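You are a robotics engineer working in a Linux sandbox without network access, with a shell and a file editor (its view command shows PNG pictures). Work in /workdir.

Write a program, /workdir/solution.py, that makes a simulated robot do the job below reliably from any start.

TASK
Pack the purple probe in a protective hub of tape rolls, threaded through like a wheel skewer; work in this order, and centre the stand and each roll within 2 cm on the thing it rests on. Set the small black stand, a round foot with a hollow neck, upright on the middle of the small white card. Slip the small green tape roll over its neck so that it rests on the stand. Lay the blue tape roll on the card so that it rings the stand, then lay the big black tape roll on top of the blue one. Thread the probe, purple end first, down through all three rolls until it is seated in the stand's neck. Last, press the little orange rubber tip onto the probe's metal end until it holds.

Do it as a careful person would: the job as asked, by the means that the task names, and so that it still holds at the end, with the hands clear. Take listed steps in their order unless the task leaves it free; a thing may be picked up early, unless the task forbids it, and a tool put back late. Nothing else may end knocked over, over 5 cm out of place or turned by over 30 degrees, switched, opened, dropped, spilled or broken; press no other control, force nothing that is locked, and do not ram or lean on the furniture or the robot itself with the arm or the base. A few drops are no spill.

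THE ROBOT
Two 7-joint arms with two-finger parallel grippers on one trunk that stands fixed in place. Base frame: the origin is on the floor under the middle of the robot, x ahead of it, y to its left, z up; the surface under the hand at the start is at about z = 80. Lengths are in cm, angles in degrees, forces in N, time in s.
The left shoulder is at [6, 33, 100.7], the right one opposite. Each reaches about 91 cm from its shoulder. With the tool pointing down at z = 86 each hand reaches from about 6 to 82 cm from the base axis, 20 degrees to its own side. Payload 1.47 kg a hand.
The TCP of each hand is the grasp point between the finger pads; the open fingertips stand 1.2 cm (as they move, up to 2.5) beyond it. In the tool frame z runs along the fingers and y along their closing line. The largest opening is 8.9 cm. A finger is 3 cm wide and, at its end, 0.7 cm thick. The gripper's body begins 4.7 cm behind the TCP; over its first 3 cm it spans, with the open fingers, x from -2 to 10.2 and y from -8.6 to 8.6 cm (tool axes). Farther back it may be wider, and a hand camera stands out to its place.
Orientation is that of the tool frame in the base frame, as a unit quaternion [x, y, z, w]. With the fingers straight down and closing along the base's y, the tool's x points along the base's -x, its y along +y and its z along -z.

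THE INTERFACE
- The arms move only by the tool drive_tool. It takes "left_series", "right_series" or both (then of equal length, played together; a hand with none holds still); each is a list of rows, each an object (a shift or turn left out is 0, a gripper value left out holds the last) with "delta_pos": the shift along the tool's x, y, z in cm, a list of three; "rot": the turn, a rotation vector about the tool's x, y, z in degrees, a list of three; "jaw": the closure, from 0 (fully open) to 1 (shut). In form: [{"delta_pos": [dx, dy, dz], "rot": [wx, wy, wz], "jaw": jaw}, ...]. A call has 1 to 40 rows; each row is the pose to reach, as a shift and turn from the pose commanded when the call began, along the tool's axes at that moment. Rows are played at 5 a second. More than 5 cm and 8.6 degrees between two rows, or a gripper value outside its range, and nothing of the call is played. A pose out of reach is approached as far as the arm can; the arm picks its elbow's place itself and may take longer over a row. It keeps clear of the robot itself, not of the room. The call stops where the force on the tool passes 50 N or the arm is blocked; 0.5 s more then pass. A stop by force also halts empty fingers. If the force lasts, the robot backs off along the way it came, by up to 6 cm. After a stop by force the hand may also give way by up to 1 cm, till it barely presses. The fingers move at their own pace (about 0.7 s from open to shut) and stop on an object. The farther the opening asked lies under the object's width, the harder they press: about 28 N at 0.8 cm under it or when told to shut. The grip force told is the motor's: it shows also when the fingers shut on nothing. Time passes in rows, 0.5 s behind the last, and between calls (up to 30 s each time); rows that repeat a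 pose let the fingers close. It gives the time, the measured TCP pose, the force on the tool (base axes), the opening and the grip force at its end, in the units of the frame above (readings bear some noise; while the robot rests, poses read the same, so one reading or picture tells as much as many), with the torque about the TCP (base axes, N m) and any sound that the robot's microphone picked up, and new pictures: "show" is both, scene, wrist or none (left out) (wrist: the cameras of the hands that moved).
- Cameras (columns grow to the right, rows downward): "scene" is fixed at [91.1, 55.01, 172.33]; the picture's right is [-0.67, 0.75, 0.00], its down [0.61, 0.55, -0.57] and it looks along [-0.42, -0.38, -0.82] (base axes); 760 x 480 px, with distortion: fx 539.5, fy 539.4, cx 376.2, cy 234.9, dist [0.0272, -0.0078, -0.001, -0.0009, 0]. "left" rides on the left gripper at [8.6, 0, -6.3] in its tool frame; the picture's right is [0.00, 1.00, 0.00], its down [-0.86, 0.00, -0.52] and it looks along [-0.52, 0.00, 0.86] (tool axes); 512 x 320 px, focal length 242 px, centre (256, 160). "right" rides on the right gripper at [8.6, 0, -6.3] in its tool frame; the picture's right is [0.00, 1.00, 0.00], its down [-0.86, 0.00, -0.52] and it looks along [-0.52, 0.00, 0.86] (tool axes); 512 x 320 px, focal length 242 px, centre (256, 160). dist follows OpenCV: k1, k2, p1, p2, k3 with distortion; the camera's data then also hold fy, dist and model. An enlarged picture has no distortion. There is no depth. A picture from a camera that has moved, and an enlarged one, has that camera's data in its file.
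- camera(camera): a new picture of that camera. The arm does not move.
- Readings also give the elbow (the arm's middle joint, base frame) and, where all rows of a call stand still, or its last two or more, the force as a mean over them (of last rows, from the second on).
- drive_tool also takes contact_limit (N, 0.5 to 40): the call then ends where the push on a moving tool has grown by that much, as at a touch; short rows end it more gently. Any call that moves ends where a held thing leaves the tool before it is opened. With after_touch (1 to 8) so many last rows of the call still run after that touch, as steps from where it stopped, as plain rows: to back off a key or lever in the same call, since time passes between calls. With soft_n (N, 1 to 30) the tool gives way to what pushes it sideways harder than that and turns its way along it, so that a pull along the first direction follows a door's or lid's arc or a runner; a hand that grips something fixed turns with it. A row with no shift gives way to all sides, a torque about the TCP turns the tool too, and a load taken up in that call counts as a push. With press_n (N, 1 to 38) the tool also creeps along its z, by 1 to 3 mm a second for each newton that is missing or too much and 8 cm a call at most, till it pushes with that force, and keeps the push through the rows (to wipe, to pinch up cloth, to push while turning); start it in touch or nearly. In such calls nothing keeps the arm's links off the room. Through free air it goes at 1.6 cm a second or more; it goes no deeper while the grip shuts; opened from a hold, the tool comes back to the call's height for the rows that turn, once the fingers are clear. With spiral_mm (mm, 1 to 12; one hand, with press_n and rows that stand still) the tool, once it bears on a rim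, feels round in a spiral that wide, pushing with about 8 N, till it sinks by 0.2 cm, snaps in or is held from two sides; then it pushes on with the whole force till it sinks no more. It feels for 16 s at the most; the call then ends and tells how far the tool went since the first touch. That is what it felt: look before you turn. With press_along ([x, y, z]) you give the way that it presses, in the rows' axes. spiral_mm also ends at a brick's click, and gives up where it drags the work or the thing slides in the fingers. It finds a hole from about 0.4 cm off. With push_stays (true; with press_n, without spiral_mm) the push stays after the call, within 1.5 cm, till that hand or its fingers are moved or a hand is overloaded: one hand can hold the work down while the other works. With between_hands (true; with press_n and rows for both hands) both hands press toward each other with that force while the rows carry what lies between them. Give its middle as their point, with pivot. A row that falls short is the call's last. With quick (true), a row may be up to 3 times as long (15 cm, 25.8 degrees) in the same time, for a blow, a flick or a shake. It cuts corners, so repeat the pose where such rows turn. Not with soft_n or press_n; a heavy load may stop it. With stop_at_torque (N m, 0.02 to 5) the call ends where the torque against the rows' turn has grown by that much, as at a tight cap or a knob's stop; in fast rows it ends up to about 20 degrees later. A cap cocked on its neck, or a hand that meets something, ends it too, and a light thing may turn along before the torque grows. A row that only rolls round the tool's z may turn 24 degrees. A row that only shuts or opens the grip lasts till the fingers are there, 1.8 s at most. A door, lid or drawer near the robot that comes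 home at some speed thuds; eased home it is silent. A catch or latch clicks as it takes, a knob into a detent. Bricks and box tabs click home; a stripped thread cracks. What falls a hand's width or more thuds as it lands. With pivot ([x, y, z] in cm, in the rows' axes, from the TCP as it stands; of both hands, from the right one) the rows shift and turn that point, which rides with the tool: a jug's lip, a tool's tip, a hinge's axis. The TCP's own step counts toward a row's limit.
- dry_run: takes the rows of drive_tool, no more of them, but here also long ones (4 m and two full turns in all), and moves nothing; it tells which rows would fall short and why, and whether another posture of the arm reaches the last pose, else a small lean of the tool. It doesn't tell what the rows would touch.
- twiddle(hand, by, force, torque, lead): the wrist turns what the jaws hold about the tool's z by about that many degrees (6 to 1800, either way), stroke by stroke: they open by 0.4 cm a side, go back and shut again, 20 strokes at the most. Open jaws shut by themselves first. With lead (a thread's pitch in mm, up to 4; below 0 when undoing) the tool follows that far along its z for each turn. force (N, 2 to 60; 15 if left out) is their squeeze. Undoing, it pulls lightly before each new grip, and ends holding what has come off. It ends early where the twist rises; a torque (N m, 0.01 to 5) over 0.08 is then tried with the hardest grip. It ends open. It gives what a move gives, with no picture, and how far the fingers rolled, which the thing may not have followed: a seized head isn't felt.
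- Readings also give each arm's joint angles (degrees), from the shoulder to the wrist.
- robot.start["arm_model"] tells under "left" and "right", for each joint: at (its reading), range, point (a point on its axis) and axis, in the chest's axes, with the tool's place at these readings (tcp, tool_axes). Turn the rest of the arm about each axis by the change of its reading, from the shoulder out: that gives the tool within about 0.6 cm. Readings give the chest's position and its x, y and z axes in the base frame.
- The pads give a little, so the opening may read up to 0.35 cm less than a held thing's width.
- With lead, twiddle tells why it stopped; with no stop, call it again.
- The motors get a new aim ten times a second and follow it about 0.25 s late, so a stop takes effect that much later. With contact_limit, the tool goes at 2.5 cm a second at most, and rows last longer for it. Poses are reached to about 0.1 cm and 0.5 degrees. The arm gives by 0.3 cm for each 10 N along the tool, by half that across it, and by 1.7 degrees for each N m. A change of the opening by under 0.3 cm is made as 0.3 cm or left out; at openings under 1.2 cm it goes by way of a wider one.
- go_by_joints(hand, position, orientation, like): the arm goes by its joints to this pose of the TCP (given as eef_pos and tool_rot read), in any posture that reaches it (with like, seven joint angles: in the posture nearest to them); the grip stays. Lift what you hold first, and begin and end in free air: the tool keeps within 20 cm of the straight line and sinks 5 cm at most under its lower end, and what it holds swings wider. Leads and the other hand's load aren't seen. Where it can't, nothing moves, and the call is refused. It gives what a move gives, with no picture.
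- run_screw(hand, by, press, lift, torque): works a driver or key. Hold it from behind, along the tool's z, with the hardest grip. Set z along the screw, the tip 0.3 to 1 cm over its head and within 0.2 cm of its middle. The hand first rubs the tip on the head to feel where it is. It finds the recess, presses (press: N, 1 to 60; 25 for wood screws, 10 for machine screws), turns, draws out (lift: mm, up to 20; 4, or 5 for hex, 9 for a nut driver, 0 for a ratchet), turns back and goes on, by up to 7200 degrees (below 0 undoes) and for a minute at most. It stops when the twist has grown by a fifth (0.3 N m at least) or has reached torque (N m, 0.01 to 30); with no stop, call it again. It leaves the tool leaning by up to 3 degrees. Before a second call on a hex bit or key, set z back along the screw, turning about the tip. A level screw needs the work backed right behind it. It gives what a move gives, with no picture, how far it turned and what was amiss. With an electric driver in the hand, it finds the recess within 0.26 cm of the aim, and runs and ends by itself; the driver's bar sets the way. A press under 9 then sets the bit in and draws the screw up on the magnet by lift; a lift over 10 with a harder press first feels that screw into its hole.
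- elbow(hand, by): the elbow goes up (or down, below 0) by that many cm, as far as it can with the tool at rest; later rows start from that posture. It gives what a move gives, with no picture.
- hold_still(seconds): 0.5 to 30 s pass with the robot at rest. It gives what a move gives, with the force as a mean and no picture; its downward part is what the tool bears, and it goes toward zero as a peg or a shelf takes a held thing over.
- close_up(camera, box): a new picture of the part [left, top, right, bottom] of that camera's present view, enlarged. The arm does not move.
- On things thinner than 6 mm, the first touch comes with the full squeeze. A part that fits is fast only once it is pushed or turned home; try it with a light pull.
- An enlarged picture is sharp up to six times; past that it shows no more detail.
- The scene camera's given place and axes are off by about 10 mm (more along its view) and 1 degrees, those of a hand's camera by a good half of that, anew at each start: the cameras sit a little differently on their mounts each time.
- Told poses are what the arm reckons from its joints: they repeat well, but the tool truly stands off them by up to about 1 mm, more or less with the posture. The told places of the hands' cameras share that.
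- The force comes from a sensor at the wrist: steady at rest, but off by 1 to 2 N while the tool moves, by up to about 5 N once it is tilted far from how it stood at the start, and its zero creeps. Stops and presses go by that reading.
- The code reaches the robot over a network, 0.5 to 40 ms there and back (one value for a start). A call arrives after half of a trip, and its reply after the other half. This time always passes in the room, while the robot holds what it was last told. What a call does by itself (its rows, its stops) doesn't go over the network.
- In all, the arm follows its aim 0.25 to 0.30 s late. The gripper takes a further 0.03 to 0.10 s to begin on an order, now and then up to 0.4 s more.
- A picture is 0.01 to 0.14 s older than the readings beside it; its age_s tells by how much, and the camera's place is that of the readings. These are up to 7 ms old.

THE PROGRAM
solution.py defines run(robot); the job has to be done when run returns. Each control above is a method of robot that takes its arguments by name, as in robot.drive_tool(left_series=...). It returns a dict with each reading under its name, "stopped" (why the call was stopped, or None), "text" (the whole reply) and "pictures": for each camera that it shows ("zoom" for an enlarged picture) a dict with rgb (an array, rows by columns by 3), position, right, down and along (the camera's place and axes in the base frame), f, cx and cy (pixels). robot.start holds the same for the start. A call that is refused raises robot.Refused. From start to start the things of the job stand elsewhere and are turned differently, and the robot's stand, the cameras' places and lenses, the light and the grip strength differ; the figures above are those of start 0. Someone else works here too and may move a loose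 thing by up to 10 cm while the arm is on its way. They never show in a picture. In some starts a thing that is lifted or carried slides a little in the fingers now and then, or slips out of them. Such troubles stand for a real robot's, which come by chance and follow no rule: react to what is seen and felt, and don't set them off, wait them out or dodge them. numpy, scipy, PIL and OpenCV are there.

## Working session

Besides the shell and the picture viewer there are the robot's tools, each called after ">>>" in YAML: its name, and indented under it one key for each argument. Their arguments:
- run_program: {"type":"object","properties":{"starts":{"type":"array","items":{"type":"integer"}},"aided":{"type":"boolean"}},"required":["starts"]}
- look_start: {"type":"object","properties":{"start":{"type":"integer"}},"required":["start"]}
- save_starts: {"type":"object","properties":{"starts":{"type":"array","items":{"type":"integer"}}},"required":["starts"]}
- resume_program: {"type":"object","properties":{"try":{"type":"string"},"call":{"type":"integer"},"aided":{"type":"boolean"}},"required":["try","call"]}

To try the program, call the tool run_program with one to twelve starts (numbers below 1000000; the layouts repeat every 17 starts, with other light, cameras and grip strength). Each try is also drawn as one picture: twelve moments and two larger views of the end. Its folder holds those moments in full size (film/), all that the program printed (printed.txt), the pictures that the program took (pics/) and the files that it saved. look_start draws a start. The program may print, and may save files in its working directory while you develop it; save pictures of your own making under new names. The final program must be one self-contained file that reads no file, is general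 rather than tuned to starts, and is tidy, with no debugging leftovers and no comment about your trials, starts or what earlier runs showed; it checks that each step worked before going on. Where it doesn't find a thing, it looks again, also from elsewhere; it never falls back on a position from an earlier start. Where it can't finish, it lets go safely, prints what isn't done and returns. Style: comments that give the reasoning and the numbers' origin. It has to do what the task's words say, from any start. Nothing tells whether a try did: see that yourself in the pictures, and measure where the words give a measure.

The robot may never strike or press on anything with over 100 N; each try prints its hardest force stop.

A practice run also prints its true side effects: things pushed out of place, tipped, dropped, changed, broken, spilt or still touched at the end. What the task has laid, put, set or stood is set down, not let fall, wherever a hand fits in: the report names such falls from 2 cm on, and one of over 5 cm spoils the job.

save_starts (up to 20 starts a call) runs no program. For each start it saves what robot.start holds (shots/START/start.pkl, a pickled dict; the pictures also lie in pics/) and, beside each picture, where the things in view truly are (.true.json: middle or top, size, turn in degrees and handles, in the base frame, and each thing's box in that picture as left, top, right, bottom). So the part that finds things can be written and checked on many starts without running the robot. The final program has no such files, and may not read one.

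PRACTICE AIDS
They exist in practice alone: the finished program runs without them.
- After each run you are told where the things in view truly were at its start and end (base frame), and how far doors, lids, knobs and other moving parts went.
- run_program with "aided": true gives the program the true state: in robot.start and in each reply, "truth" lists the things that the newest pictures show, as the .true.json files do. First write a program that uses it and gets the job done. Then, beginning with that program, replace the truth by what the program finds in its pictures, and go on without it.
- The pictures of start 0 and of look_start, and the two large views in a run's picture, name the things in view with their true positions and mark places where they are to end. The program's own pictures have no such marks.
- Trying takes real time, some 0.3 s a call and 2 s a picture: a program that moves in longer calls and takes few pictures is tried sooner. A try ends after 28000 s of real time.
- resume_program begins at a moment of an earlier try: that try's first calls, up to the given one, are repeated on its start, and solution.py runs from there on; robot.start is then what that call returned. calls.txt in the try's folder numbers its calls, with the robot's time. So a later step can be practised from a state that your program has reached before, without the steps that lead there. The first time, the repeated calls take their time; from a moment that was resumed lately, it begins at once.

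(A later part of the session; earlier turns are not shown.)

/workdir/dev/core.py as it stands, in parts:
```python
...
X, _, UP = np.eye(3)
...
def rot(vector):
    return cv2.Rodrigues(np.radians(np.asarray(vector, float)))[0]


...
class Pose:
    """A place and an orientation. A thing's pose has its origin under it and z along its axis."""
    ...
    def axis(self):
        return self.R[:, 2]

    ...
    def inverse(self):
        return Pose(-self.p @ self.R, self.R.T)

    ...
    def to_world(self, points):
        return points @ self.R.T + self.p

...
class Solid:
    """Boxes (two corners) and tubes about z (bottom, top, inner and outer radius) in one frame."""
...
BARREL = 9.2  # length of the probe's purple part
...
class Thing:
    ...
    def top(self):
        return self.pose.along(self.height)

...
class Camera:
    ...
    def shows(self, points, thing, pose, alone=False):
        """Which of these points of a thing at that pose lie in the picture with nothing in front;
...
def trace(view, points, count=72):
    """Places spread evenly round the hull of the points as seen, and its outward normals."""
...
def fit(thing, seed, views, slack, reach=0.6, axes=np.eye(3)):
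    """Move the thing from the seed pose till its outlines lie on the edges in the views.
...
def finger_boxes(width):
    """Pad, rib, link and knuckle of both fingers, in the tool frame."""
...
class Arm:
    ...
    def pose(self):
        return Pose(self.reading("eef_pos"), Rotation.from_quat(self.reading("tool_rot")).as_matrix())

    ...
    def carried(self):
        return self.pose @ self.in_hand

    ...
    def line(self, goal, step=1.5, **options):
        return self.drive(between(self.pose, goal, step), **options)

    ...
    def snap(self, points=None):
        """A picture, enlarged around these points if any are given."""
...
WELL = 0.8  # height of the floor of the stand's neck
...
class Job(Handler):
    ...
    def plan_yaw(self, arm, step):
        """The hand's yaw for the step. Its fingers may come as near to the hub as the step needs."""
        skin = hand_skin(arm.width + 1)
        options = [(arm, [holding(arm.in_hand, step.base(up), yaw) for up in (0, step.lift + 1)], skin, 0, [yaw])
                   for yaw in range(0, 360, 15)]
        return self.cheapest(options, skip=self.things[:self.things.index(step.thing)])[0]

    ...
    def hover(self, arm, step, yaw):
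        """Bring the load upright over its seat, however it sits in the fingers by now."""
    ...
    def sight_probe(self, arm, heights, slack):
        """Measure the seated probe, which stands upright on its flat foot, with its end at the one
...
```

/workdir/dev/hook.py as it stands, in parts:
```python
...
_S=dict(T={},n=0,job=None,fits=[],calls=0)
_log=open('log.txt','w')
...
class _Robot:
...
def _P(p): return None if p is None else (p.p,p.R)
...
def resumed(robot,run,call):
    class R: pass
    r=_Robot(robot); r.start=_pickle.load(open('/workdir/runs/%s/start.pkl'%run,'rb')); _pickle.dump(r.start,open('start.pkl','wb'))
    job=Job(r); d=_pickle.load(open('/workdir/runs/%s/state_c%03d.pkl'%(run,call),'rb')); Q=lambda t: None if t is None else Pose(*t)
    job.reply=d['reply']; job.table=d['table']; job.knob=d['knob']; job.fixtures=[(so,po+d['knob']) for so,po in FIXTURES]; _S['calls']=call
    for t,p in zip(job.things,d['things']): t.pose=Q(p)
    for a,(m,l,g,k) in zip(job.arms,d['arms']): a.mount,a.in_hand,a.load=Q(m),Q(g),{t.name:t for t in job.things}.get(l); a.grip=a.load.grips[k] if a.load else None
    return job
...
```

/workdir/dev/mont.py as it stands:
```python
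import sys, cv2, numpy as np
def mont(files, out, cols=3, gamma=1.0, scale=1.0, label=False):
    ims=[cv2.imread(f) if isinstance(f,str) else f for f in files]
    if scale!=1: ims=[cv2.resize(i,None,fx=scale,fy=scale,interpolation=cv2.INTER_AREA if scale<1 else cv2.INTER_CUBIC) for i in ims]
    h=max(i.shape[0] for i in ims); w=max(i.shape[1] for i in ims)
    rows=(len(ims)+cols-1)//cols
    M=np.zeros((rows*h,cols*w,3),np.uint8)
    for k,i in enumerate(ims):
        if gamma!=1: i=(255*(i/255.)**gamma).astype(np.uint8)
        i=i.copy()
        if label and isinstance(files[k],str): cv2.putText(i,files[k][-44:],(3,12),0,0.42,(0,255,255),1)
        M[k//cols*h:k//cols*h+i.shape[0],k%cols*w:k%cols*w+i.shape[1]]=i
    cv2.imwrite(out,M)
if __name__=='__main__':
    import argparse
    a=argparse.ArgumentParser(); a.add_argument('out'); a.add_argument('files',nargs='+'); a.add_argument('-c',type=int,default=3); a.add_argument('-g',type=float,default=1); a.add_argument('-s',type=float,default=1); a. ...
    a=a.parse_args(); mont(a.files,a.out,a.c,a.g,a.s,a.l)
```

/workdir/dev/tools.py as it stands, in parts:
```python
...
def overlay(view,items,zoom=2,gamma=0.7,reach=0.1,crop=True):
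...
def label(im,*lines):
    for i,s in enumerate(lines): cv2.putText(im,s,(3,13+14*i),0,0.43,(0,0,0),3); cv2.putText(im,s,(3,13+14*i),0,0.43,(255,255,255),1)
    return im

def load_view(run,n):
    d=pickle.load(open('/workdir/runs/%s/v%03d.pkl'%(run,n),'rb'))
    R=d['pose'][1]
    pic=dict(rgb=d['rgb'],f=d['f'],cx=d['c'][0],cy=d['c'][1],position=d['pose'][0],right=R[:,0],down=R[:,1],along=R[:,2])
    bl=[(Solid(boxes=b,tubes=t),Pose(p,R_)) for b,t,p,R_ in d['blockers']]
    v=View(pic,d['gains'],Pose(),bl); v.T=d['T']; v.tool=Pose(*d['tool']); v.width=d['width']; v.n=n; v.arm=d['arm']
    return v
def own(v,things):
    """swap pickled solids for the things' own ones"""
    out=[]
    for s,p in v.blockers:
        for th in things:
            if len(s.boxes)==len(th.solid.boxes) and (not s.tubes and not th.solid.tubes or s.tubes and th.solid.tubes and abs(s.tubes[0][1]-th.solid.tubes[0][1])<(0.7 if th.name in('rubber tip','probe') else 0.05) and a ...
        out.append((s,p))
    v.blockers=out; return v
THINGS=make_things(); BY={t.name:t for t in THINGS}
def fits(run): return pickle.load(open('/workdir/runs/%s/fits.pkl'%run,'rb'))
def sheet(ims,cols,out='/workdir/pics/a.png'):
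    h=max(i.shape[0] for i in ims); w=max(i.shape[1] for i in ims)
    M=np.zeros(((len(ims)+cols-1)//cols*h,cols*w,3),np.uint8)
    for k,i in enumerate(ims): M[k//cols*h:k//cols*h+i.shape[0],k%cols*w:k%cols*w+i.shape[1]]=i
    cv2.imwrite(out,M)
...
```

View /workdir/pics/a.png

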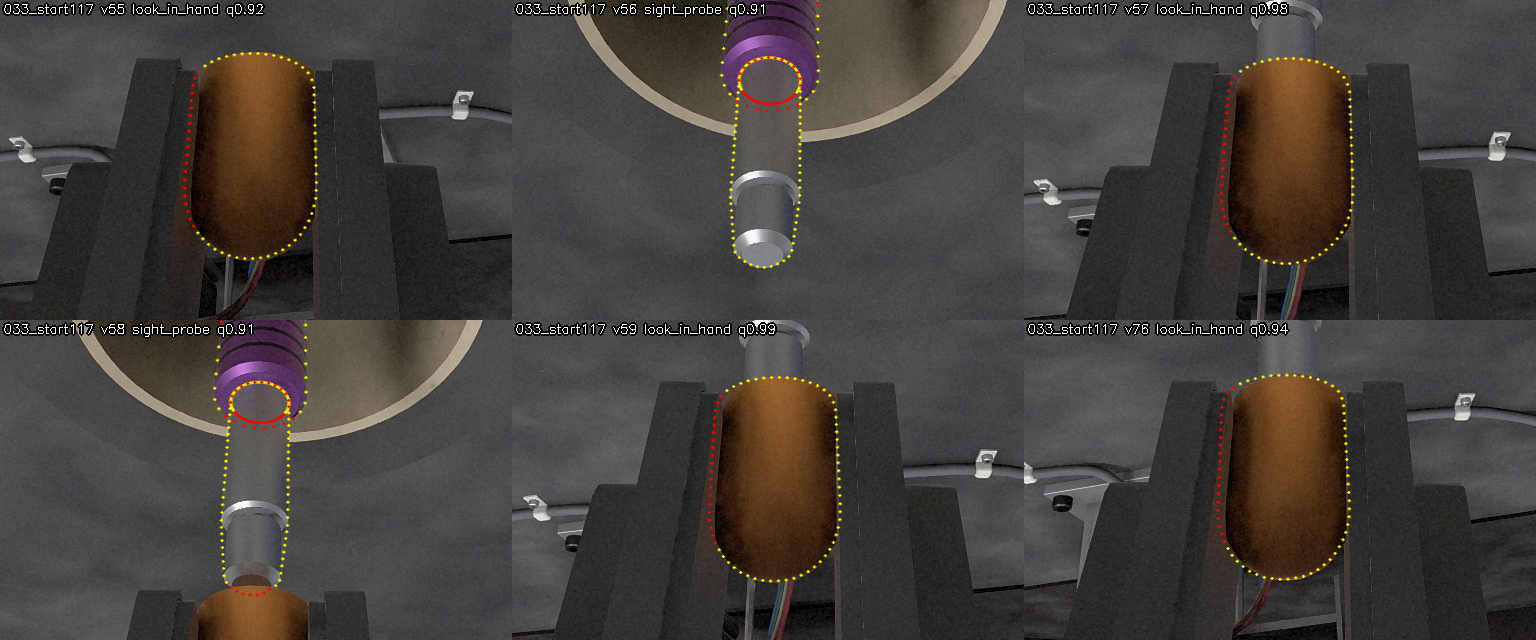

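```bash
cd /workdir/runs/034_start117; grep mount log.txt;  grep mount ../033_start117/log.txt; awk '/> press_on/{f=1} f' log.txt | cut -c1-230 | head -90; cd /workdir/dev; python3 t_goes.py ../runs/034_*; cat tools.py
```

```text
  30.9 c21    mount [0.26 0.59 0.29] [0.04 0.09 0.02] table 80.02
  59.1 c36    mount [ 0.51 -0.68  0.63] [-0.58  0.01 -0.11] table 80.02
  31.2 c21    mount [0.29 0.63 0.27] [0.13 0.04 0.  ] table 80.03
  59.4 c36    mount [ 0.5  -0.7   0.61] [-0.62  0.04 -0.09] table 80.03
 330.8 c162 > press_on right 
 330.8 c162 > plan_yaw right 
 330.8 c162    -> 345
 335.1 c163     mv r 18  [50.54 17.85 98.96] w 1.56 F [ 0.3 -0.3  0. ] J [ 31  45  43  59 -44  83 -97] 
 335.1 c164   fit v60 look_in_hand rubber tip q 0.94 [50.5  17.69 97.09] tilt 0.7 moved [-0.21 -0.11  0.04] ERR [-0.1  -0.11 -0.01] ttilt 1
 335.1 c165   fit v61 sight_probe probe q 0.91 [50.59 17.86 87.32] tilt 0.0 moved [-0.13  0.06  0.  ] ERR [-0.11 -0.04  0.02] ttilt 0
 335.1 c165   fit v61 sight_probe probe q 0.91 [50.59 17.86 87.32] tilt 0.0 moved [-0.13  0.06  0.  ] ERR [-0.11 -0.04  0.02] ttilt 0
 337.0 c166     mv r 4  [50.63 18.   97.16] w 1.56 F [ 0.4 -0.1  0.1] J [ 30  46  42  61 -44  81 -96] 
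 339.9 c167     mv r 26 contact=11 [50.7  18.08 96.66] w 1.56 F [0.2 0.1 1.6] J [ 30  45  42  63 -44  79 -95] stopped in row 12 (right hand): TOUCH; the commanded
 339.9 c168   fit v62 look_in_hand rubber tip q 0.99 [50.6  17.97 94.82] tilt 0.5 moved [-0.07  0.03  0.03] ERR [-0.2  -0.13  0.02] ttilt 1
 341.1 c169     mv r 3  [50.67 18.03 97.06] w 1.56 F [ 0.2 -0.1  0.1] J [ 30  46  42  61 -44  81 -96] 
 341.1 c170   fit v63 sight_probe probe q 0.92 [50.62 17.87 87.32] tilt 0.1 moved [0.04 0.01 0.  ] ERR [-0.08 -0.03  0.02] ttilt 0
 341.1 c170   fit v63 sight_probe probe q 0.92 [50.62 17.87 87.32] tilt 0.1 moved [0.04 0.01 0.  ] ERR [-0.08 -0.03  0.02] ttilt 0
 342.7 c171     mv r 3  [50.68 18.04 97.24] w 1.56 F [ 0.3 -0.2 -0.1] J [ 31  46  42  61 -44  81 -96] 
 345.6 c172     mv r 26 contact=11 [50.73 18.08 96.67] w 1.56 F [ 0.4 -0.2  1.3] J [ 30  45  42  63 -44  79 -95] stopped in row 12 (right hand): TOUCH; the commanded
 345.6 c173   fit v64 look_in_hand rubber tip q 0.95 [50.66 17.96 94.84] tilt 1.1 moved [-0.   -0.    0.03] ERR [-0.14 -0.14  0.04] ttilt 1
 346.9 c174     mv r 3  [50.71 18.01 97.07] w 1.56 F [ 0.5  0.2 -0.1] J [ 31  46  42  61 -44  81 -96] 
 346.9 c175   fit v65 sight_probe probe q 0.90 [50.63 17.89 87.32] tilt 0.1 moved [0.02 0.03 0.  ] ERR [-0.07 -0.01  0.02] ttilt 0
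 346.9 c175   fit v65 sight_probe probe q 0.90 [50.63 17.89 87.32] tilt 0.1 moved [0.02 0.03 0.  ] ERR [-0.07 -0.01  0.02] ttilt 0
 348.4 c176     mv r 3  [50.69 18.13 97.2 ] w 1.56 F [ 0.7 -0.3  0. ] J [ 31  46  42  61 -44  81 -96] 
 351.3 c177     mv r 26 contact=11 [50.7  18.11 96.68] w 1.56 F [0.4 0.  1.3] J [ 30  45  42  62 -44  79 -95] stopped in row 12 (right hand): TOUCH; the commanded
 351.3 c178   fit v66 look_in_hand rubber tip q 0.97 [50.6  18.03 94.82] tilt 1.8 moved [-0.1   0.07  0.02] ERR [-0.2  -0.07  0.02] ttilt 1
 352.6 c179     mv r 3  [50.67 18.12 97.05] w 1.56 F [ 0.2  0.  -0.1] J [ 31  46  42  61 -44  80 -96] 
 352.6 c180   fit v67 sight_probe probe q 0.87 [50.62 17.89 87.32] tilt 0.0 moved [-0.01  0.01  0.  ] ERR [-0.08 -0.01  0.02] ttilt 0
 352.6 c180   fit v67 sight_probe probe q 0.87 [50.62 17.89 87.32] tilt 0.0 moved [-0.01  0.01  0.  ] ERR [-0.08 -0.01  0.02] ttilt 0
 354.2 c181     mv r 3  [50.69 18.03 97.28] w 1.56 F [ 0.5 -0.1 -0.2] J [ 31  45  42  61 -44  81 -96] 
 357.1 c182     mv r 26 contact=11 [50.71 18.08 96.66] w 1.56 F [ 0.5 -0.4  1.2] J [ 30  45  42  63 -44  79 -95] stopped in row 12 (right hand): TOUCH; the commanded
 357.1 c183   fit v68 look_in_hand rubber tip q 0.94 [50.6  17.98 94.86] tilt 2.2 moved [-0.06 -0.01  0.08] ERR [-0.2  -0.12  0.06] ttilt 1
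 358.4 c184     mv r 3  [50.69 18.07 97.05] w 1.56 F [ 0.4  0.  -0.1] J [ 31  46  41  61 -44  80 -96] 
 358.4 c185   fit v69 sight_probe probe q 0.87 [50.62 17.88 87.32] tilt 0.0 moved [0. 0. 0.] ERR [-0.08 -0.02  0.02] ttilt 0
 358.4 c185   fit v69 sight_probe probe q 0.87 [50.62 17.88 87.32] tilt 0.0 moved [0. 0. 0.] ERR [-0.08 -0.02  0.02] ttilt 0
 360.0 c186     mv r 3  [50.77 18.08 97.22] w 1.56 F [ 0.5  0.  -0.1] J [ 31  46  41  61 -44  81 -96] 
 362.9 c187     mv r 26 contact=11 [50.81 18.07 96.66] w 1.56 F [0.4 0.1 1.5] J [ 30  45  41  63 -44  79 -96] stopped in row 12 (right hand): TOUCH; the commanded
 362.9 c188   fit v70 look_in_hand rubber tip q 0.99 [50.7  18.   94.85] tilt 2.8 moved [-0.11  0.07  0.06] ERR [-0.2  -0.1   0.05] ttilt 1
 364.2 c189     mv r 3  [50.65 18.1  97.13] w 1.56 F [ 0.6  0.  -0.1] J [ 31  46  41  61 -43  81 -96] 
 364.2 c190   fit v71 sight_probe probe q 0.91 [50.61 17.88 87.32] tilt 0.1 moved [-0.01  0.    0.  ] ERR [-0.09 -0.02  0.02] ttilt 0
 364.2 c190   fit v71 sight_probe probe q 0.91 [50.61 17.88 87.32] tilt 0.1 moved [-0.01  0.    0.  ] ERR [-0.09 -0.02  0.02] ttilt 0
 365.7 c191     mv r 3  [50.79 18.13 97.13] w 1.56 F [ 0.6  0.  -0.1] J [ 31  46  41  60 -43  81 -97] 
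 368.6 c192     mv r 26 contact=11 [50.84 18.18 96.66] w 1.56 F [0.5 0.  1.2] J [ 31  46  41  62 -43  80 -96] stopped in row 12 (right hand): TOUCH; the commanded
 368.6 c193   fit v72 look_in_hand rubber tip q 0.97 [50.68 18.1  94.85] tilt 3.9 moved [-0.13  0.03  0.05] ERR [-0.22 -0.1   0.05] ttilt 0
 369.9 c194     mv r 3  [50.83 18.14 97.09] w 1.56 F [ 0.5 -0.1 -0.2] J [ 31  45  41  61 -43  80 -96] 
 369.9 c195   fit v73 sight_probe probe q 0.87 [50.63 17.9  87.32] tilt 0.0 moved [0.02 0.03 0.  ] ERR [-0.07 -0.1   0.02] ttilt 0
 369.9 c195   fit v73 sight_probe probe q 0.87 [50.63 17.9  87.32] tilt 0.0 moved [0.02 0.03 0.  ] ERR [-0.07 -0.1   0.02] ttilt 0
 371.4 c196     mv r 3  [50.74 18.12 97.2 ] w 1.56 F [ 0.6  0.  -0.1] J [ 31  45  41  61 -43  80 -96] 
 374.3 c197     mv r 26 contact=11 [50.73 18.21 96.65] w 1.56 F [0.7 0.  1.2] J [ 31  45  41  63 -43  79 -96] stopped in row 12 (right hand): TOUCH; the commanded
 374.3 c198   fit v74 look_in_hand rubber tip q 1.00 [50.62 18.14 94.85] tilt 4.1 moved [-0.06  0.04  0.06] ERR [-0.18 -0.06  0.05] ttilt 1
 375.6 c199     mv r 3  [50.76 18.09 97.11] w 1.56 F [0.5 0.  0. ] J [ 32  45  40  61 -43  80 -97] 
 375.6 c200   fit v75 sight_probe probe q 0.92 [50.63 17.89 87.32] tilt 0.1 moved [ 0.01 -0.    0.  ] ERR [-0.07 -0.11  0.02] ttilt 0
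 375.6 c200   fit v75 sight_probe probe q 0.92 [50.63 17.89 87.32] tilt 0.1 moved [ 0.01 -0.    0.  ] ERR [-0.07 -0.11  0.02] ttilt 0
 377.2 c201     mv r 3  [50.62 18.06 97.19] w 1.56 F [ 0.4 -0.2  0. ] J [ 31  45  40  61 -43  80 -96] 
 380.1 c202     mv r 26 contact=11 [50.63 18.14 96.67] w 1.56 F [ 0.4 -0.2  1.2] J [ 31  45  40  62 -43  79 -96] stopped in row 12 (right hand): TOUCH; the commanded
 380.1 c203   fit v76 look_in_hand rubber tip q 0.96 [50.51 18.08 94.84] tilt 5.2 moved [-0.08  0.04  0.03] ERR [-0.19 -0.02  0.04] ttilt 1
 381.4 c204     mv r 3  [50.6  18.11 97.15] w 1.56 F [ 0.6  0.1 -0.1] J [ 31  45  40  62 -43  80 -96] 
 382.6 c205     mv r 3  [50.55 17.91 98.83] w 1.56 F [ 0.7  0.  -0.1] J [ 29  40  41  69 -45  75 -94] 
 382.6 c206   fit v77 look_in_hand rubber tip q 0.92 [50.57 17.9  97.04] tilt 0.3 moved [-0.1   0.02  0.08] ERR [-0.23 -0.1   0.04] ttilt 5
 382.6 c207   fit v78 sight_probe probe q 0.90 [50.61 17.9  87.32] tilt 0.1 moved [-0.02  0.01  0.  ] ERR [-0.09 -0.1   0.02] ttilt 0
 382.6 c207   fit v78 sight_probe probe q 0.90 [50.61 17.9  87.32] tilt 0.1 moved [-0.02  0.01  0.  ] ERR [-0.09 -0.1   0.02] ttilt 0
 384.4 c208     mv r 4  [50.51 17.81 97.09] w 1.56 F [ 0.5 -0.2  0. ] J [ 28  40  40  72 -45  72 -92] 
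 388.5 c209     mv r 26 contact=11 [50.59 17.89 95.78] w 1.56 F [ 0.3 -0.3  2.1] J [ 28  40  40  74 -46  70 -91] stopped in row 18 (right hand): TOUCH; the commanded
 388.5 c210   fit v79 look_in_hand rubber tip q 0.94 [50.58 17.91 93.97] tilt 0.6 moved [-0.05  0.01 -0.01] ERR [-0.22 -0.09  0.07] ttilt 6
 391.7 c211     mv r 19 contact=16 [50.43 17.96 95.61] w 1.56 F [ 0.7 -0.2  1.7] J [ 28  40  40  74 -45  70 -91] stopped in row 13 (right hand): TOUCH; the commanded
 391.7 c211 > tip_holds right
 391.7 c212   fit v80 sight_probe probe q 0.86 [50.7  17.94 87.32] tilt 0.0 moved [0.09 0.05 0.  ] ERR [-0.1  -0.06  0.02] ttilt 1
 391.7 c212   fit v80 sight_probe probe q 0.86 [50.7  17.94 87.32] tilt 0.0 moved [0.09 0.05 0.  ] ERR [-0.1  -0.06  0.02] ttilt 1
 393.7 c213     mv r 5  [50.48 17.88 96.02] w 1.56 F [0.6 0.  0. ] J [ 28  40  40  73 -45  71 -92] 
 393.7 c214   fit v81 sight_probe probe q 0.86 [50.71 17.89 87.32] tilt 0.1 moved [ 0.01 -0.05  0.  ] ERR [-0.19 -0.11  0.02] ttilt 1
 393.7 c214   fit v81 sight_probe probe q 0.85 [50.71 17.89 87.32] tilt 0.1 moved [ 0.01 -0.05  0.  ] ERR [-0.19 -0.11  0.02] ttilt 1
 393.7 c214   fit v81 sight_probe probe q 0.43 [50.66 17.91 87.72] tilt 0.1 moved [-0.03 -0.03 -0.  ] ERR [-0.24 -0.09  0.42] ttilt 1
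 393.7 c214   fit v81 sight_probe probe q 0.37 [50.68 17.9  87.73] tilt 0.1 moved [-0.01 -0.04 -0.  ] ERR [-0.22 -0.1   0.43] ttilt 1
 395.7 c215     mv r 5 contact=3.0 [50.36 18.1  95.77] w 1.56 F [ 0.6 -0.3  1. ] J [ 29  40  39  74 -45  70 -91] stopped in row 4 (right hand): TOUCH; the commanded 
 395.7 c215    -> False
 399.3 c216     mv r 19 contact=20 [50.34 18.13 95.59] w 1.56 F [-0.3 -1.   1.7] J [ 29  40  39  74 -45  70 -91] stopped in row 15 (right hand): TOUCH; the commanded
 399.3 c216 > tip_holds right
 399.3 c217   fit v82 sight_probe probe q 0.92 [50.6  18.1  87.32] tilt 0.0 moved [-0.1   0.16 -0.  ] ERR [-0.2   0.    0.02] ttilt 2
 399.3 c217   fit v82 sight_probe probe q 0.90 [50.59 18.11 87.32] tilt 0.0 moved [-0.1   0.17 -0.  ] ERR [-0.21  0.01  0.02] ttilt 2
 401.2 c218     mv r 5  [50.33 18.05 95.99] w 1.56 F [-0.6 -0.7 -1.2] J [ 29  40  39  73 -45  70 -91] 
 401.2 c219   fit v83 sight_probe probe q 0.50 [50.57 18.07 87.31] tilt 0.0 moved [-0.03 -0.03 -0.  ] ERR [-0.23 -0.03 -0.39] ttilt 2
 401.2 c219   fit v83 sight_probe probe q 0.38 [50.59 18.06 87.32] tilt 0.0 moved [-0.01 -0.04  0.  ] ERR [-0.21 -0.04 -0.38] ttilt 2
 401.2 c219   fit v83 sight_probe probe q 0.89 [50.6  18.06 87.72] tilt 0.0 moved [ 0.01 -0.04  0.  ] ERR [-0.2  -0.04  0.02] ttilt 2
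 401.2 c219   fit v83 sight_probe probe q 0.88 [50.6  18.06 87.72] tilt 0.0 moved [ 0.01 -0.04  0.  ] ERR [-0.2  -0.04  0.02] ttilt 2
 403.2 c220     mv r 5 contact=3.0 [50.37 18.15 95.61] w 1.56 F [-0.1 -0.7  0.1] J [ 29  40  39  73 -45  70 -91] stopped in row 4 (right hand): TOUCH; the commanded 
 403.2 c220    -> True
 403.2 c220 > release right
 404.4 c221     mv r 2  [50.37 18.15 95.61] w 3.12 F [ 0.4 -0.1  0. ] J [ 29  40  39  73 -45  70 -91] 
 406.6 c222     mv r 8  [ 47.33  18.44 104.01] w 3.12 F [ 0.6 -0.2 -0.2] J [ 32  36  40  66 -42  81 -94] 
 406.6 c223   fit v84 confirm rubber tip q 1.00 [50.74 18.04 93.8 ] tilt 0.3 moved [ 0.39 -0.11 -0.01] ERR [-0.16 -0.06 -0.  ] ttilt 0
 406.6 c223   fit v84 confirm rubber tip q 1.00 [50.91 18.   93.64] tilt 2.2 moved [ 0.56 -0.15 -0.17] ERR [ 0.01 -0.1  -0.16] ttilt 0
 408.0 c224     mv r 3  [ 47.26  18.44 105.99] w 3.12 F [ 0.5 -0.1 -0.1] J [ 34  36  40  62 -42  84 -95] 
 411.0 c225     mv r 0  [ 30.03 -48.05 107.99] w 3.12 F [0.3 0.2 0.1] J [ -30  -38   -1  132   -1   87 -101] 
034_start117 r lean 15 drift [ 0.05  0.10] miss [ 0.04  0.07 -0.01] 
034_start117 r lean 16 drift [ 0.04  0.05] miss [-0.02  0.08  0.03] 
034_start117 r lean 15 drift [ 0.01 -0.02] miss [-0.04  0.07  0.05] 
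034_start117 r lean 16 drift [ 0.01  0.05] miss [-0.05  0.07  0.01] 
034_start117 r lean 15 drift [ 0.04  0.00] miss [ 0.03  0.07  0.06] 
034_start117 r lean 15 drift [ 0.04  0.06] miss [ 0.02  0.21  0.06] 
034_start117 r lean 15 drift [-0.03  0.08] miss [-0.17  0.15  0.05] 
034_start117 r lean 16 drift [-0.01  0.08] miss [-0.21  0.09  0.07] 
034_start117 r lean 20 drift [ 0.06  0.10] miss [ 0.00 -0.03 -0.81] HIT
import sys; sys.path.insert(0,'/workdir/dev')
from core import *
import pickle, json, glob
from mont import mont
NAMES=dict(zip(['card','stand','green roll','blue roll','black roll','probe','rubber tip'],['test log card','probe stand','insulating tape','masking tape','duct tape','touch probe','rubber tip']))
def truth_pose(th,T):
    t=T[NAMES[th.name]]; c=np.array(t['centre'],float)
    if th.name=='probe' and t['tilt']>60: R=swing(UP,-X)
    else: R=rot([0,0,t['yaw'] if th.name=='card' else 0])
    return Pose(c-R[:,2]*th.height/2,R)
def overlay(view,items,zoom=2,gamma=0.7,reach=0.1,crop=True):
    im=np.clip(view.rgb[:,:,::-1],0,255); im=(255*(im/255)**gamma).astype(np.uint8)
    allp=np.vstack([view.project(p.to_world(o.points)) for th,p in items for o in th.outlines])
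    if crop:
        c=(allp.min(0)+allp.max(0))/2; h=max((allp.max(0)-allp.min(0)).max()*0.58,8); zoom=200/h
        M=np.array([[zoom,0,200-zoom*c[0]],[0,zoom,200-zoom*c[1]]]); size=(400,400)
    else:
        M=np.array([[zoom,0,0],[0,zoom,0.]]); size=tuple(int(v) for v in view.size*zoom)
    im=cv2.warpAffine(im,M,size,flags=cv2.INTER_CUBIC)
    for th,p in items:
        for o in th.outlines:
            pl,n=trace(view,p.to_world(o.points)); ok=view.shows(pl,th,p)&(p.to_local(pl)[:,2]>o.root)
            for u,k in zip(view.project(pl)@M[:,:2].T+M[:,2],ok):
                if abs(u).max()<5000: cv2.circle(im,(int(u[0]*16),int(u[1]*16)),14,(0,255,255) if k else (0,0,255),-1,cv2.LINE_AA,4)
    return im
def label(im,*lines):
    for i,s in enumerate(lines): cv2.putText(im,s,(3,13+14*i),0,0.43,(0,0,0),3); cv2.putText(im,s,(3,13+14*i),0,0.43,(255,255,255),1)
    return im

def load_view(run,n):
    d=pickle.load(open('/workdir/runs/%s/v%03d.pkl'%(run,n),'rb'))
    R=d['pose'][1]
    pic=dict(rgb=d['rgb'],f=d['f'],cx=d['c'][0],cy=d['c'][1],position=d['pose'][0],right=R[:,0],down=R[:,1],along=R[:,2])
    bl=[(Solid(boxes=b,tubes=t),Pose(p,R_)) for b,t,p,R_ in d['blockers']]
    v=View(pic,d['gains'],Pose(),bl); v.T=d['T']; v.tool=Pose(*d['tool']); v.width=d['width']; v.n=n; v.arm=d['arm']
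    return v
def own(v,things):
    """swap pickled solids for the things' own ones"""
    out=[]
    for s,p in v.blockers:
        for th in things:
            if len(s.boxes)==len(th.solid.boxes) and (not s.tubes and not th.solid.tubes or s.tubes and th.solid.tubes and abs(s.tubes[0][1]-th.solid.tubes[0][1])<(0.7 if th.name in('rubber tip','probe') else 0.05) and abs(s.tubes[0][3]-th.solid.tubes[0][3])<0.02): s=th.solid
        out.append((s,p))
    v.blockers=out; return v
THINGS=make_things(); BY={t.name:t for t in THINGS}
def fits(run): return pickle.load(open('/workdir/runs/%s/fits.pkl'%run,'rb'))
def sheet(ims,cols,out='/workdir/pics/a.png'):
    h=max(i.shape[0] for i in ims); w=max(i.shape[1] for i in ims)
    M=np.zeros(((len(ims)+cols-1)//cols*h,cols*w,3),np.uint8)
    for k,i in enumerate(ims): M[k//cols*h:k//cols*h+i.shape[0],k%cols*w:k%cols*w+i.shape[1]]=i
    cv2.imwrite(out,M)
def show(run,n,k=0,crop=False,name=None):
    v=own(load_view(run,n),THINGS); f=[f for f in fits(run) if f['n']==n and name in(None,f['name'])]
    if not f: return label(np.ascontiguousarray((255*np.clip(v.rgb[:,:,::-1]/255,0,1)**.7).astype(np.uint8)),'%s v%d'%(run,n))
    f=max(f,key=lambda f:f['q']) if k is None else f[k]
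    return label(overlay(v,[(BY[f['name']],Pose(*f['pose']))],zoom=1,crop=crop),'%s v%d %s q%.2f'%(run,n,f['who'],f['q']))
```

```bash
cd /workdir/dev; cat > t_tipfit.py <<'EOF'
from tools import *
import os,core
np.set_printoptions(suppress=True,precision=2,linewidth=200,floatmode='fixed',sign=' ')
tip=BY['rubber tip']
ims=[]
for d in sorted(glob.glob('../runs/03[134]_*')+glob.glob('../runs/024_*')):
    run=os.path.basename(d)
    try: F=[f for f in fits(run) if f['who']=='look_in_hand' and f['name']=='rubber tip']
    except: continue
    seen=set()
    for f in F[:2]:
        if f['n'] in seen: continue
        seen.add(f['n'])
        v=own(load_view(run,f['n']),THINGS); seed=Pose(*f['seed']); out=[]
        for extra in (0,0.5):
            v.blockers=[(Solid(boxes=finger_boxes(v.width+extra)),v.tool)]
            p,q=fit(tip,seed,[v],[0.4,0.2,0.4,1.5,5,1.5],axes=v.tool.R)
            loc=v.tool.inverse@p
            pl,n=trace(v,p.to_world(tip.points)); sh=v.shows(pl,tip,p).mean()
            out.append('%s ax %s q%.2f sh%.2f'%(loc.p,loc.axis[:2]*57,q,sh))
        print(run,f['n'],v.arm[0],'w%.2f'%v.width,' | '.join(out))
        if len(seen)==1 and len(ims)<12: ims.append(label(overlay(v,[(tip,p)]),run))
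sheet(ims,4)
EOF
python3 t_tipfit.py
```

```text
024_start101 55 r w1.61 [ 0.65 -0.13  2.76] ax [-15.78   0.12] q1.00 sh0.71 | [ 0.65 -0.13  2.76] ax [-16.20   0.53] q1.00 sh1.00
024_start101 57 r w1.61 [ 0.63 -0.16  2.70] ax [-16.45   0.39] q1.00 sh0.71 | [ 0.64 -0.16  2.70] ax [-16.88   0.78] q0.98 sh1.00
024_start102 62 l w1.51 [-0.01  0.01  2.73] ax [-0.03 -0.09] q1.00 sh0.57 | [-0.07  0.01  2.83] ax [-2.57 -0.04] q1.00 sh1.00
024_start102 64 l w1.51 [ 0.04  0.01  2.69] ax [-0.23 -0.06] q1.00 sh0.54 | [-0.03  0.01  2.80] ax [-2.98 -0.16] q1.00 sh1.00
024_start103 64 r w1.61 [-0.05 -0.15  2.75] ax [-2.37  0.14] q1.00 sh0.72 | [-0.07 -0.15  2.78] ax [-3.26  0.11] q0.93 sh1.00
024_start103 66 r w1.61 [ 0.30 -0.17  2.43] ax [-5.30 -0.34] q0.87 sh0.69 | [-0.09 -0.14  2.84] ax [-3.99 -0.27] q1.00 sh1.00
024_start104 82 l w1.56 [-0.03  0.02  2.85] ax [ 0.26 -0.22] q1.00 sh0.60 | [-0.09  0.02  2.94] ax [-2.12 -0.17] q1.00 sh1.00
024_start104 84 l w1.56 [-0.04 -0.01  2.85] ax [ 0.35 -0.27] q1.00 sh0.60 | [-0.10 -0.01  2.94] ax [-1.99 -0.22] q1.00 sh1.00
024_start105 68 r w1.56 [-0.11 -0.08  2.64] ax [-2.55  0.58] q1.00 sh0.74 | [-0.11 -0.03  2.65] ax [-3.02 -0.35] q0.81 sh1.00
024_start105 70 r w1.56 [-0.11 -0.09  2.69] ax [-2.42  0.32] q1.00 sh0.72 | [-0.15 -0.08  2.75] ax [-4.02  0.04] q0.88 sh1.00
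024_start106 59 r w1.56 [ 0.01  0.15  2.67] ax [-2.43 -0.44] q0.93 sh0.69 | [-0.02  0.14  2.69] ax [-2.26 -0.41] q0.83 sh1.00
024_start106 61 r w1.56 [ 0.05  0.14  2.68] ax [-4.43 -0.29] q1.00 sh0.71 | [-0.03  0.13  2.76] ax [-4.57 -0.35] q0.87 sh1.00
024_start107 55 r w1.51 [-0.06  0.20  2.82] ax [-2.40 -0.69] q1.00 sh0.68 | [-0.06  0.15  2.81] ax [-1.05  0.39] q0.74 sh1.00
024_start107 57 r w1.51 [-0.08  0.20  2.85] ax [-4.47 -1.09] q1.00 sh0.68 | [-0.10  0.17  2.85] ax [-3.59 -0.48] q0.86 sh1.00
024_start108 56 r w1.59 [-0.03  0.19  2.65] ax [-0.38 -0.25] q0.76 sh0.69 | [-0.07  0.18  2.72] ax [-2.17 -0.07] q0.82 sh1.00
024_start108 58 r w1.59 [-0.00  0.18  2.65] ax [-0.99 -0.12] q0.76 sh0.69 | [-0.04  0.17  2.71] ax [-2.44  0.08] q0.82 sh1.00
024_start109 79 r w1.56 [-0.06  0.15  2.77] ax [-2.55 -0.74] q1.00 sh0.71 | [-0.07  0.11  2.76] ax [-1.38  0.28] q0.79 sh1.00
024_start109 81 r w1.56 [-0.06  0.12  2.83] ax [-3.55 -0.76] q0.90 sh0.72 | [-0.08  0.10  2.83] ax [-3.08 -0.10] q0.79 sh1.00
031_start110 55 l w1.60 [ 0.57  0.04  2.80] ax [-15.39  -0.61] q1.00 sh0.78 | [ 0.57  0.04  2.81] ax [-15.48  -0.77] q0.85 sh1.00
031_start110 57 l w1.60 [ 0.56 -0.01  2.84] ax [-15.69  -0.67] q0.97 sh0.76 | [ 0.53  0.01  2.87] ax [-16.16  -1.01] q0.96 sh1.00
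031_start111 61 r w1.55 [-0.05 -0.17  2.87] ax [-2.15  0.39] q0.97 sh0.69 | [-0.08 -0.16  2.90] ax [-2.29  0.39] q0.91 sh1.00
031_start111 63 r w1.55 [-0.07 -0.19  2.92] ax [-3.82  0.62] q0.96 sh0.69 | [-0.10 -0.18  2.95] ax [-4.11  0.56] q0.95 sh1.00
031_start112 60 r w1.52 [-0.16 -0.17  2.76] ax [-1.09  0.16] q0.89 sh0.69 | [-0.20 -0.16  2.79] ax [-1.46 -0.11] q0.92 sh1.00
031_start112 62 r w1.52 [-0.16 -0.11  2.84] ax [-1.98  0.14] q0.86 sh0.72 | [-0.20 -0.09  2.89] ax [-2.97 -0.29] q0.90 sh1.00
031_start113 53 r w1.51 [ 0.02  0.01  2.70] ax [-0.14  0.03] q1.00 sh0.56 | [-0.03  0.03  2.78] ax [-2.62 -0.59] q0.99 sh1.00
031_start113 55 r w1.51 [ 0.00  0.00  2.73] ax [ 0.51  0.10] q1.00 sh0.56 | [-0.03  0.03  2.80] ax [-1.92 -0.63] q0.98 sh1.00
031_start114 59 r w1.55 [-0.11 -0.12  2.88] ax [-2.23  0.21] q0.99 sh0.72 | [-0.13 -0.09  2.89] ax [-1.72 -0.46] q0.95 sh1.00
031_start114 61 r w1.52 [-0.15 -0.16  2.90] ax [-4.00  0.32] q0.93 sh0.69 | [-0.17 -0.13  2.91] ax [-3.26 -0.27] q0.86 sh1.00
031_start115 53 r w1.60 [-0.13  0.16  2.82] ax [-1.83 -0.27] q1.00 sh0.71 | [-0.16  0.15  2.86] ax [-2.52  0.14] q0.98 sh1.00
031_start115 55 r w1.60 [-0.11  0.16  2.86] ax [-3.45 -0.36] q1.00 sh0.71 | [-0.15  0.15  2.90] ax [-3.99  0.00] q0.96 sh1.00
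031_start116 53 r w1.55 [-0.08  0.01  2.76] ax [ 0.29  0.02] q1.00 sh0.57 | [-0.17  0.01  2.88] ax [-2.43 -0.05] q1.00 sh1.00
031_start116 55 r w1.55 [-0.10  0.01  2.73] ax [ 0.62 -0.02] q1.00 sh0.57 | [-0.17  0.01  2.84] ax [-1.81 -0.10] q1.00 sh1.00
031_start117 87 r w1.51 [ 0.65 -0.14  2.64] ax [-14.91   0.37] q0.90 sh0.68 | [ 0.71 -0.14  2.60] ax [-15.49   0.33] q0.78 sh1.00
031_start117 89 r w1.51 [ 0.71 -0.18  2.62] ax [-15.40   0.91] q1.00 sh0.68 | [ 0.68 -0.17  2.64] ax [-15.09   1.63] q0.88 sh1.00
033_start109 59 r w1.56 [-0.04  0.07  2.85] ax [-0.60 -0.41] q0.91 sh0.75 | [-0.06  0.07  2.88] ax [-1.33 -0.43] q0.82 sh1.00
033_start109 61 r w1.56 [-0.04  0.09  2.87] ax [-1.60 -0.49] q0.95 sh0.75 | [-0.07  0.08  2.92] ax [-3.02 -0.33] q0.86 sh1.00
033_start114 70 l w1.55 [ 0.20  0.05  2.49] ax [51.51 -0.11] q0.94 sh0.83 | [ 0.19  0.05  2.50] ax [51.63 -0.18] q0.93 sh1.00
033_start114 72 l w1.55 [ 0.21  0.05  2.46] ax [51.57 -0.13] q0.96 sh0.85 | [ 0.19  0.05  2.48] ax [51.67 -0.15] q0.96 sh1.00
033_start115 53 r w1.60 [-0.14  0.09  2.83] ax [-1.51 -0.27] q1.00 sh0.75 | [-0.18  0.08  2.87] ax [-2.59 -0.01] q0.96 sh1.00
033_start115 55 r w1.60 [-0.14  0.10  2.86] ax [-3.06 -0.30] q1.00 sh0.75 | [-0.18  0.09  2.90] ax [-3.86 -0.07] q0.95 sh1.00
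033_start117 55 r w1.56 [ 0.67 -0.15  2.81] ax [-14.68   0.53] q0.92 sh0.71 | [ 0.70 -0.15  2.79] ax [-15.03   0.56] q0.78 sh1.00
033_start117 57 r w1.56 [ 0.71 -0.15  2.75] ax [-15.06   1.04] q0.98 sh0.71 | [ 0.72 -0.14  2.75] ax [-15.29   1.78] q0.81 sh1.00
033_start13 74 r w1.57 [-0.06  0.05  2.80] ax [-2.37 -0.12] q1.00 sh0.76 | [-0.08  0.04  2.83] ax [-3.06  0.24] q0.94 sh1.00
033_start13 76 r w1.57 [-0.05  0.07  2.81] ax [-4.80 -0.34] q1.00 sh0.75 | [-0.07  0.05  2.82] ax [-4.19  0.30] q0.93 sh1.00
033_start15 55 r w1.55 [ 0.48  0.13  2.92] ax [-15.98  -0.44] q1.00 sh0.71 | [ 0.48  0.06  2.92] ax [-15.77   1.51] q0.93 sh1.00
033_start15 57 r w1.55 [ 0.51  0.08  2.89] ax [-15.96   0.83] q1.00 sh0.71 | [ 0.47  0.05  2.94] ax [-16.11  -0.08] q0.99 sh1.00
034_start117 60 r w1.56 [ 0.78 -0.17  2.84] ax [-15.40   0.61] q0.94 sh0.68 | [ 0.73 -0.17  2.87] ax [-14.46   0.60] q0.77 sh1.00
034_start117 62 r w1.56 [ 0.85 -0.17  2.79] ax [-15.50   1.07] q0.99 sh0.69 | [ 0.84 -0.14  2.79] ax [-14.94   1.23] q0.84 sh1.00
```

View /workdir/pics/a.png

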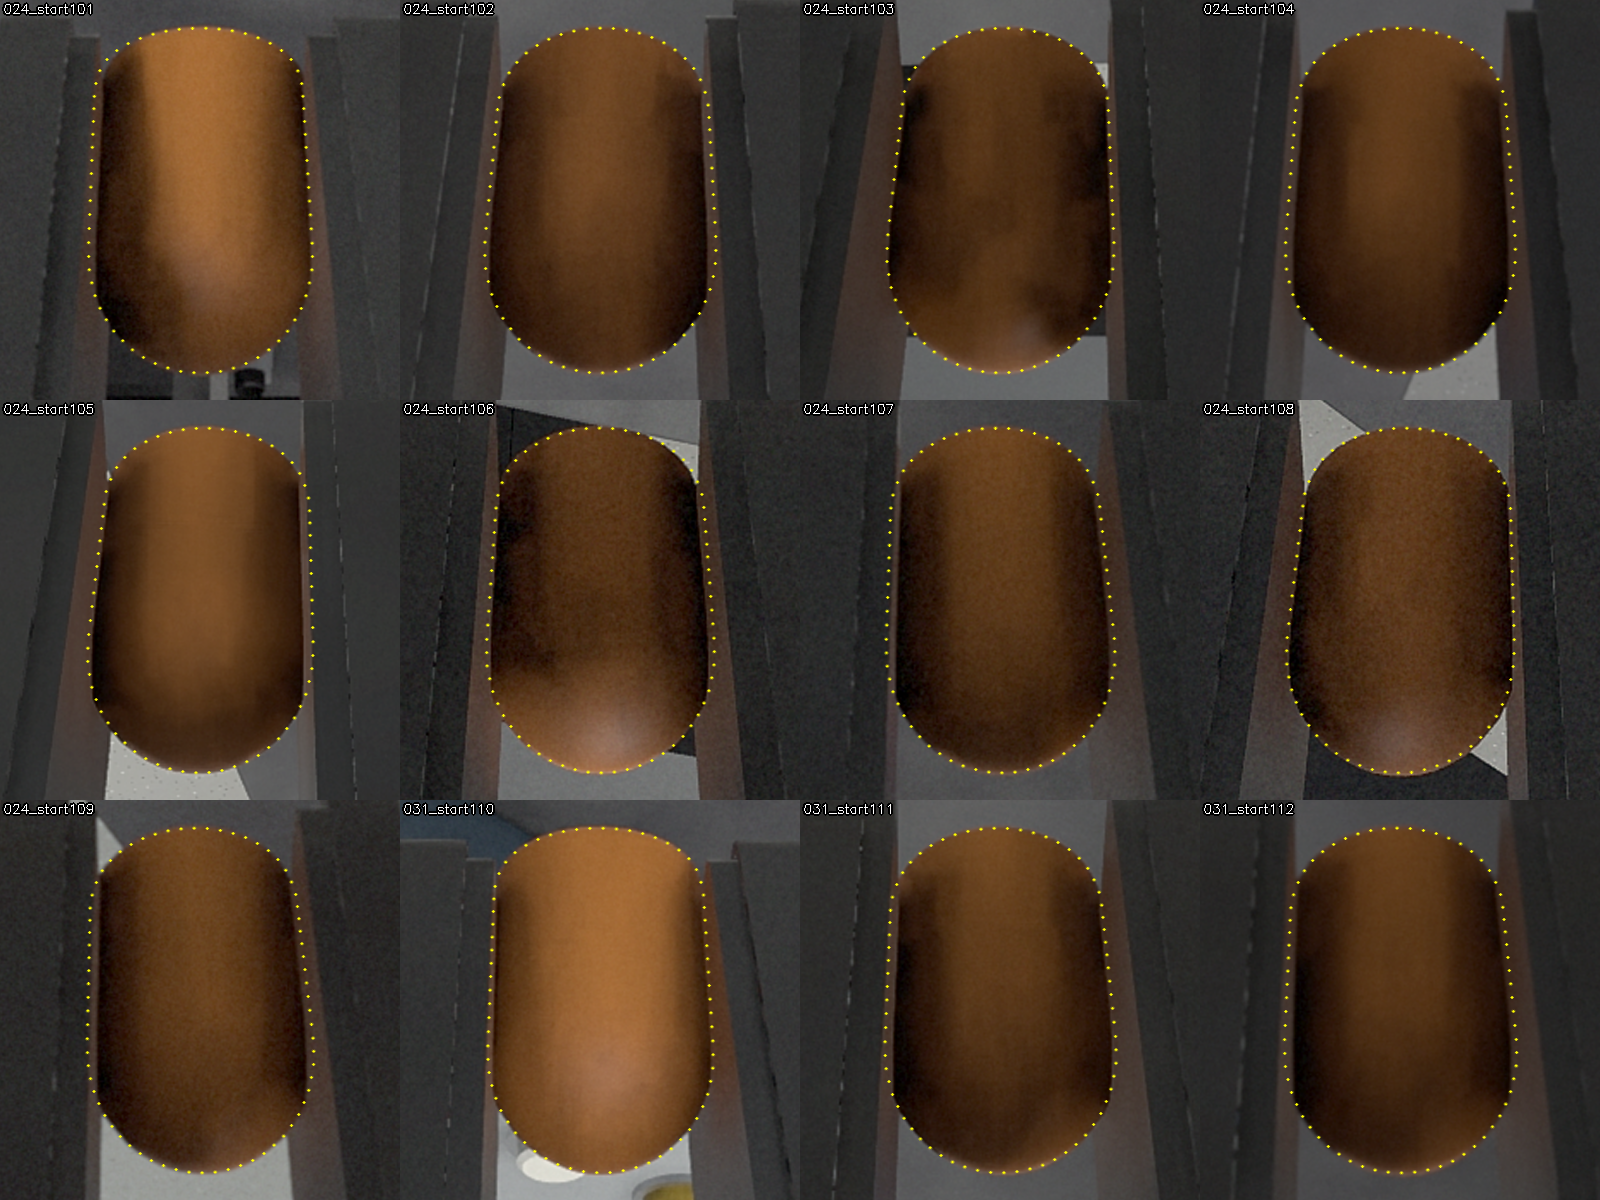

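```bash
cd /workdir/dev; cat x_land.py; cat ../runs/032_start13/printed.txt | head -80
```

```text
def run(robot):
    np.set_printoptions(suppress=True,precision=2,linewidth=200,floatmode='fixed',sign=' ')
    job=Job(robot); rs=np.random.RandomState(1)
    def creep(arm,goal): arm.line(goal,step=0.15,contact_limit=11)
    for arm,p,yaw,tilt in ((job.right,[53,-5,99],180,0),(job.right,[50,17,99],225,-15),(job.left,[56,22,99],195,-25),(job.left,[42,-3,99],120,0)):
        job.travel(arm,Pose(p,attitude(yaw,tilt))+2*UP); out={}
        for k in range(7):
            T=Pose(p+np.r_[rs.uniform(-.15,.15,2),0],attitude(yaw,tilt))
            def rec(name): out.setdefault(name,[]).append((arm.pose.p-T.p)[:2])
            arm.line_up(T+0.5*UP); rec('A0 hover'); creep(arm,arm.pose+-0.5*UP); rec('A1 old')
            T=Pose(p+np.r_[rs.uniform(-.15,.15,2),0],attitude(yaw,tilt))
            arm.line(T+1.5*UP); rec('B0')
            for h in (1.0,0.6,0.3):
                creep(arm,T+h*UP); rec('B%.1f'%(2-h))
            creep(arm,arm.pose+-0.3*UP); rec('B straight')
        print(arm.name,p)
        for k,v in out.items(): print('  %-11s'%k,'mean',np.mean(v,0),'sd',np.std(v,0),'r',norm(np.array(v)))
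right [53, -5, 99]
  A0 hover    mean [ 0.01  0.02] sd [ 0.03  0.02] r [ 0.06  0.05  0.03  0.04  0.03  0.04  0.03]
  A1 old      mean [ 0.01  0.02] sd [ 0.04  0.03] r [ 0.05  0.04  0.05  0.03  0.04  0.03  0.09]
  B0          mean [-0.02 -0.02] sd [ 0.03  0.04] r [ 0.04  0.05  0.04  0.07  0.05  0.05  0.08]
  B1.0        mean [-0.00  0.01] sd [ 0.03  0.03] r [ 0.04  0.05  0.02  0.07  0.01  0.02  0.05]
  B1.4        mean [ 0.02  0.01] sd [ 0.03  0.03] r [ 0.05  0.04  0.03  0.04  0.00  0.06  0.06]
  B1.7        mean [-0.00 -0.01] sd [ 0.05  0.04] r [ 0.07  0.07  0.08  0.00  0.03  0.08  0.08]
  B straight  mean [ 0.01 -0.02] sd [ 0.05  0.03] r [ 0.09  0.07  0.07  0.03  0.05  0.05  0.05]
Traceback (most recent call last):
  File "solution.py", line 1598, in run
    job.travel(arm,Pose(p,attitude(yaw,tilt))+2*UP); out={}
    ~~~~~~~~~~^^^^^^^^^^^^^^^^^^^^^^^^^^^^^^^^^^^^^
  File "solution.py", line 896, in travel
    arm.swing_to(Pose([min(goal.p[0], 58), goal.p[1], height], goal.R))
    ~~~~~~~~~~~~^^^^^^^^^^^^^^^^^^^^^^^^^^^^^^^^^^^^^^^^^^^^^^^^^^^^^^^
  File "solution.py", line 749, in swing_to
    raise Setback(f"the {self.name} arm finds no way")
<run_path>.Setback: the right arm finds no way
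```

```bash
cd /workdir/dev; cat build.py; cat > x_peck.py <<'EOF'
RUN,CALL='034_start117',162
def run(robot):
    job=resumed(robot,RUN,CALL); rs=np.random.RandomState(2); out=[]
    arm=[a for a in job.arms if a.load][0]; step=job.steps[-1]; probe=job.probe
    try:
        yaw=job.plan_yaw(arm,step); end=job.table+0.1+WELL+probe.height
        job.hover(arm,step,yaw); held=arm.in_hand; lev=rot([0,0,yaw]); R=arm.pose.R
        for k in range(45):
            job.sight_probe(arm,[end],0.7); n0=_S['n']
            off=lev@np.r_[rs.uniform(-.2,.2,2),0]
            arm.line(Pose(probe.top()+0.6*UP+off-R@held.p,R))
            before=arm.pose; m=(arm.carried.p-probe.top())@lev
            arm.snap(np.vstack([arm.carried.to_world(job.tip.points),probe.pose.to_world(probe.points[probe.points[:,2]>BARREL-1])])); n1=_S['n']
            T=dict(_S['T']); res=[]
            for f in (11,18):
                arm.line(Pose([*arm.pose.p[:2],before.p[2]-1.25],R),step=0.15,contact_limit=f); res.append(end-arm.carried.p[2])
                if f==11: after=arm.pose; arm.snap(np.vstack([arm.carried.to_world(job.tip.points),probe.pose.to_world(probe.points[probe.points[:,2]>BARREL-1])]))
                if res[-1]>0.3: break
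            d=(after.p-before.p)@lev
            print(k,'est',m[:2],'sunk',np.array(res),'drift',d[:2],'true',(np.array(T['rubber tip']['centre'])-T['touch probe']['centre'])@lev,'tilt',T['rubber tip'].get('tilt'),T['touch probe'].get('tilt'))
            out.append(dict(n0=n0,n1=n1,m=m,res=res,d=d,before=_P(before),after=_P(after),held=_P(held),probe=_P(probe.pose),end=end,yaw=yaw))
            arm.line(Pose(before.p+1.2*UP,R))
    finally:
        _pickle.dump(out,open('pecks.pkl','wb')); _pickle.dump(_S['fits'],open('fits.pkl','wb')); _log.close()
EOF
python3 build.py hook.py x_peck.py
```

```text
import glob,sys
src=''.join(open(f).read() for f in sorted(glob.glob('/workdir/dev/src/[a-y]_*.py')))
open('/workdir/dev/core.py','w').write(src)
if len(sys.argv)>1:
    extra=''.join(open(f).read() for f in sys.argv[1:] if f!='final')
    open('/workdir/solution.py','w').write(src+extra)
```

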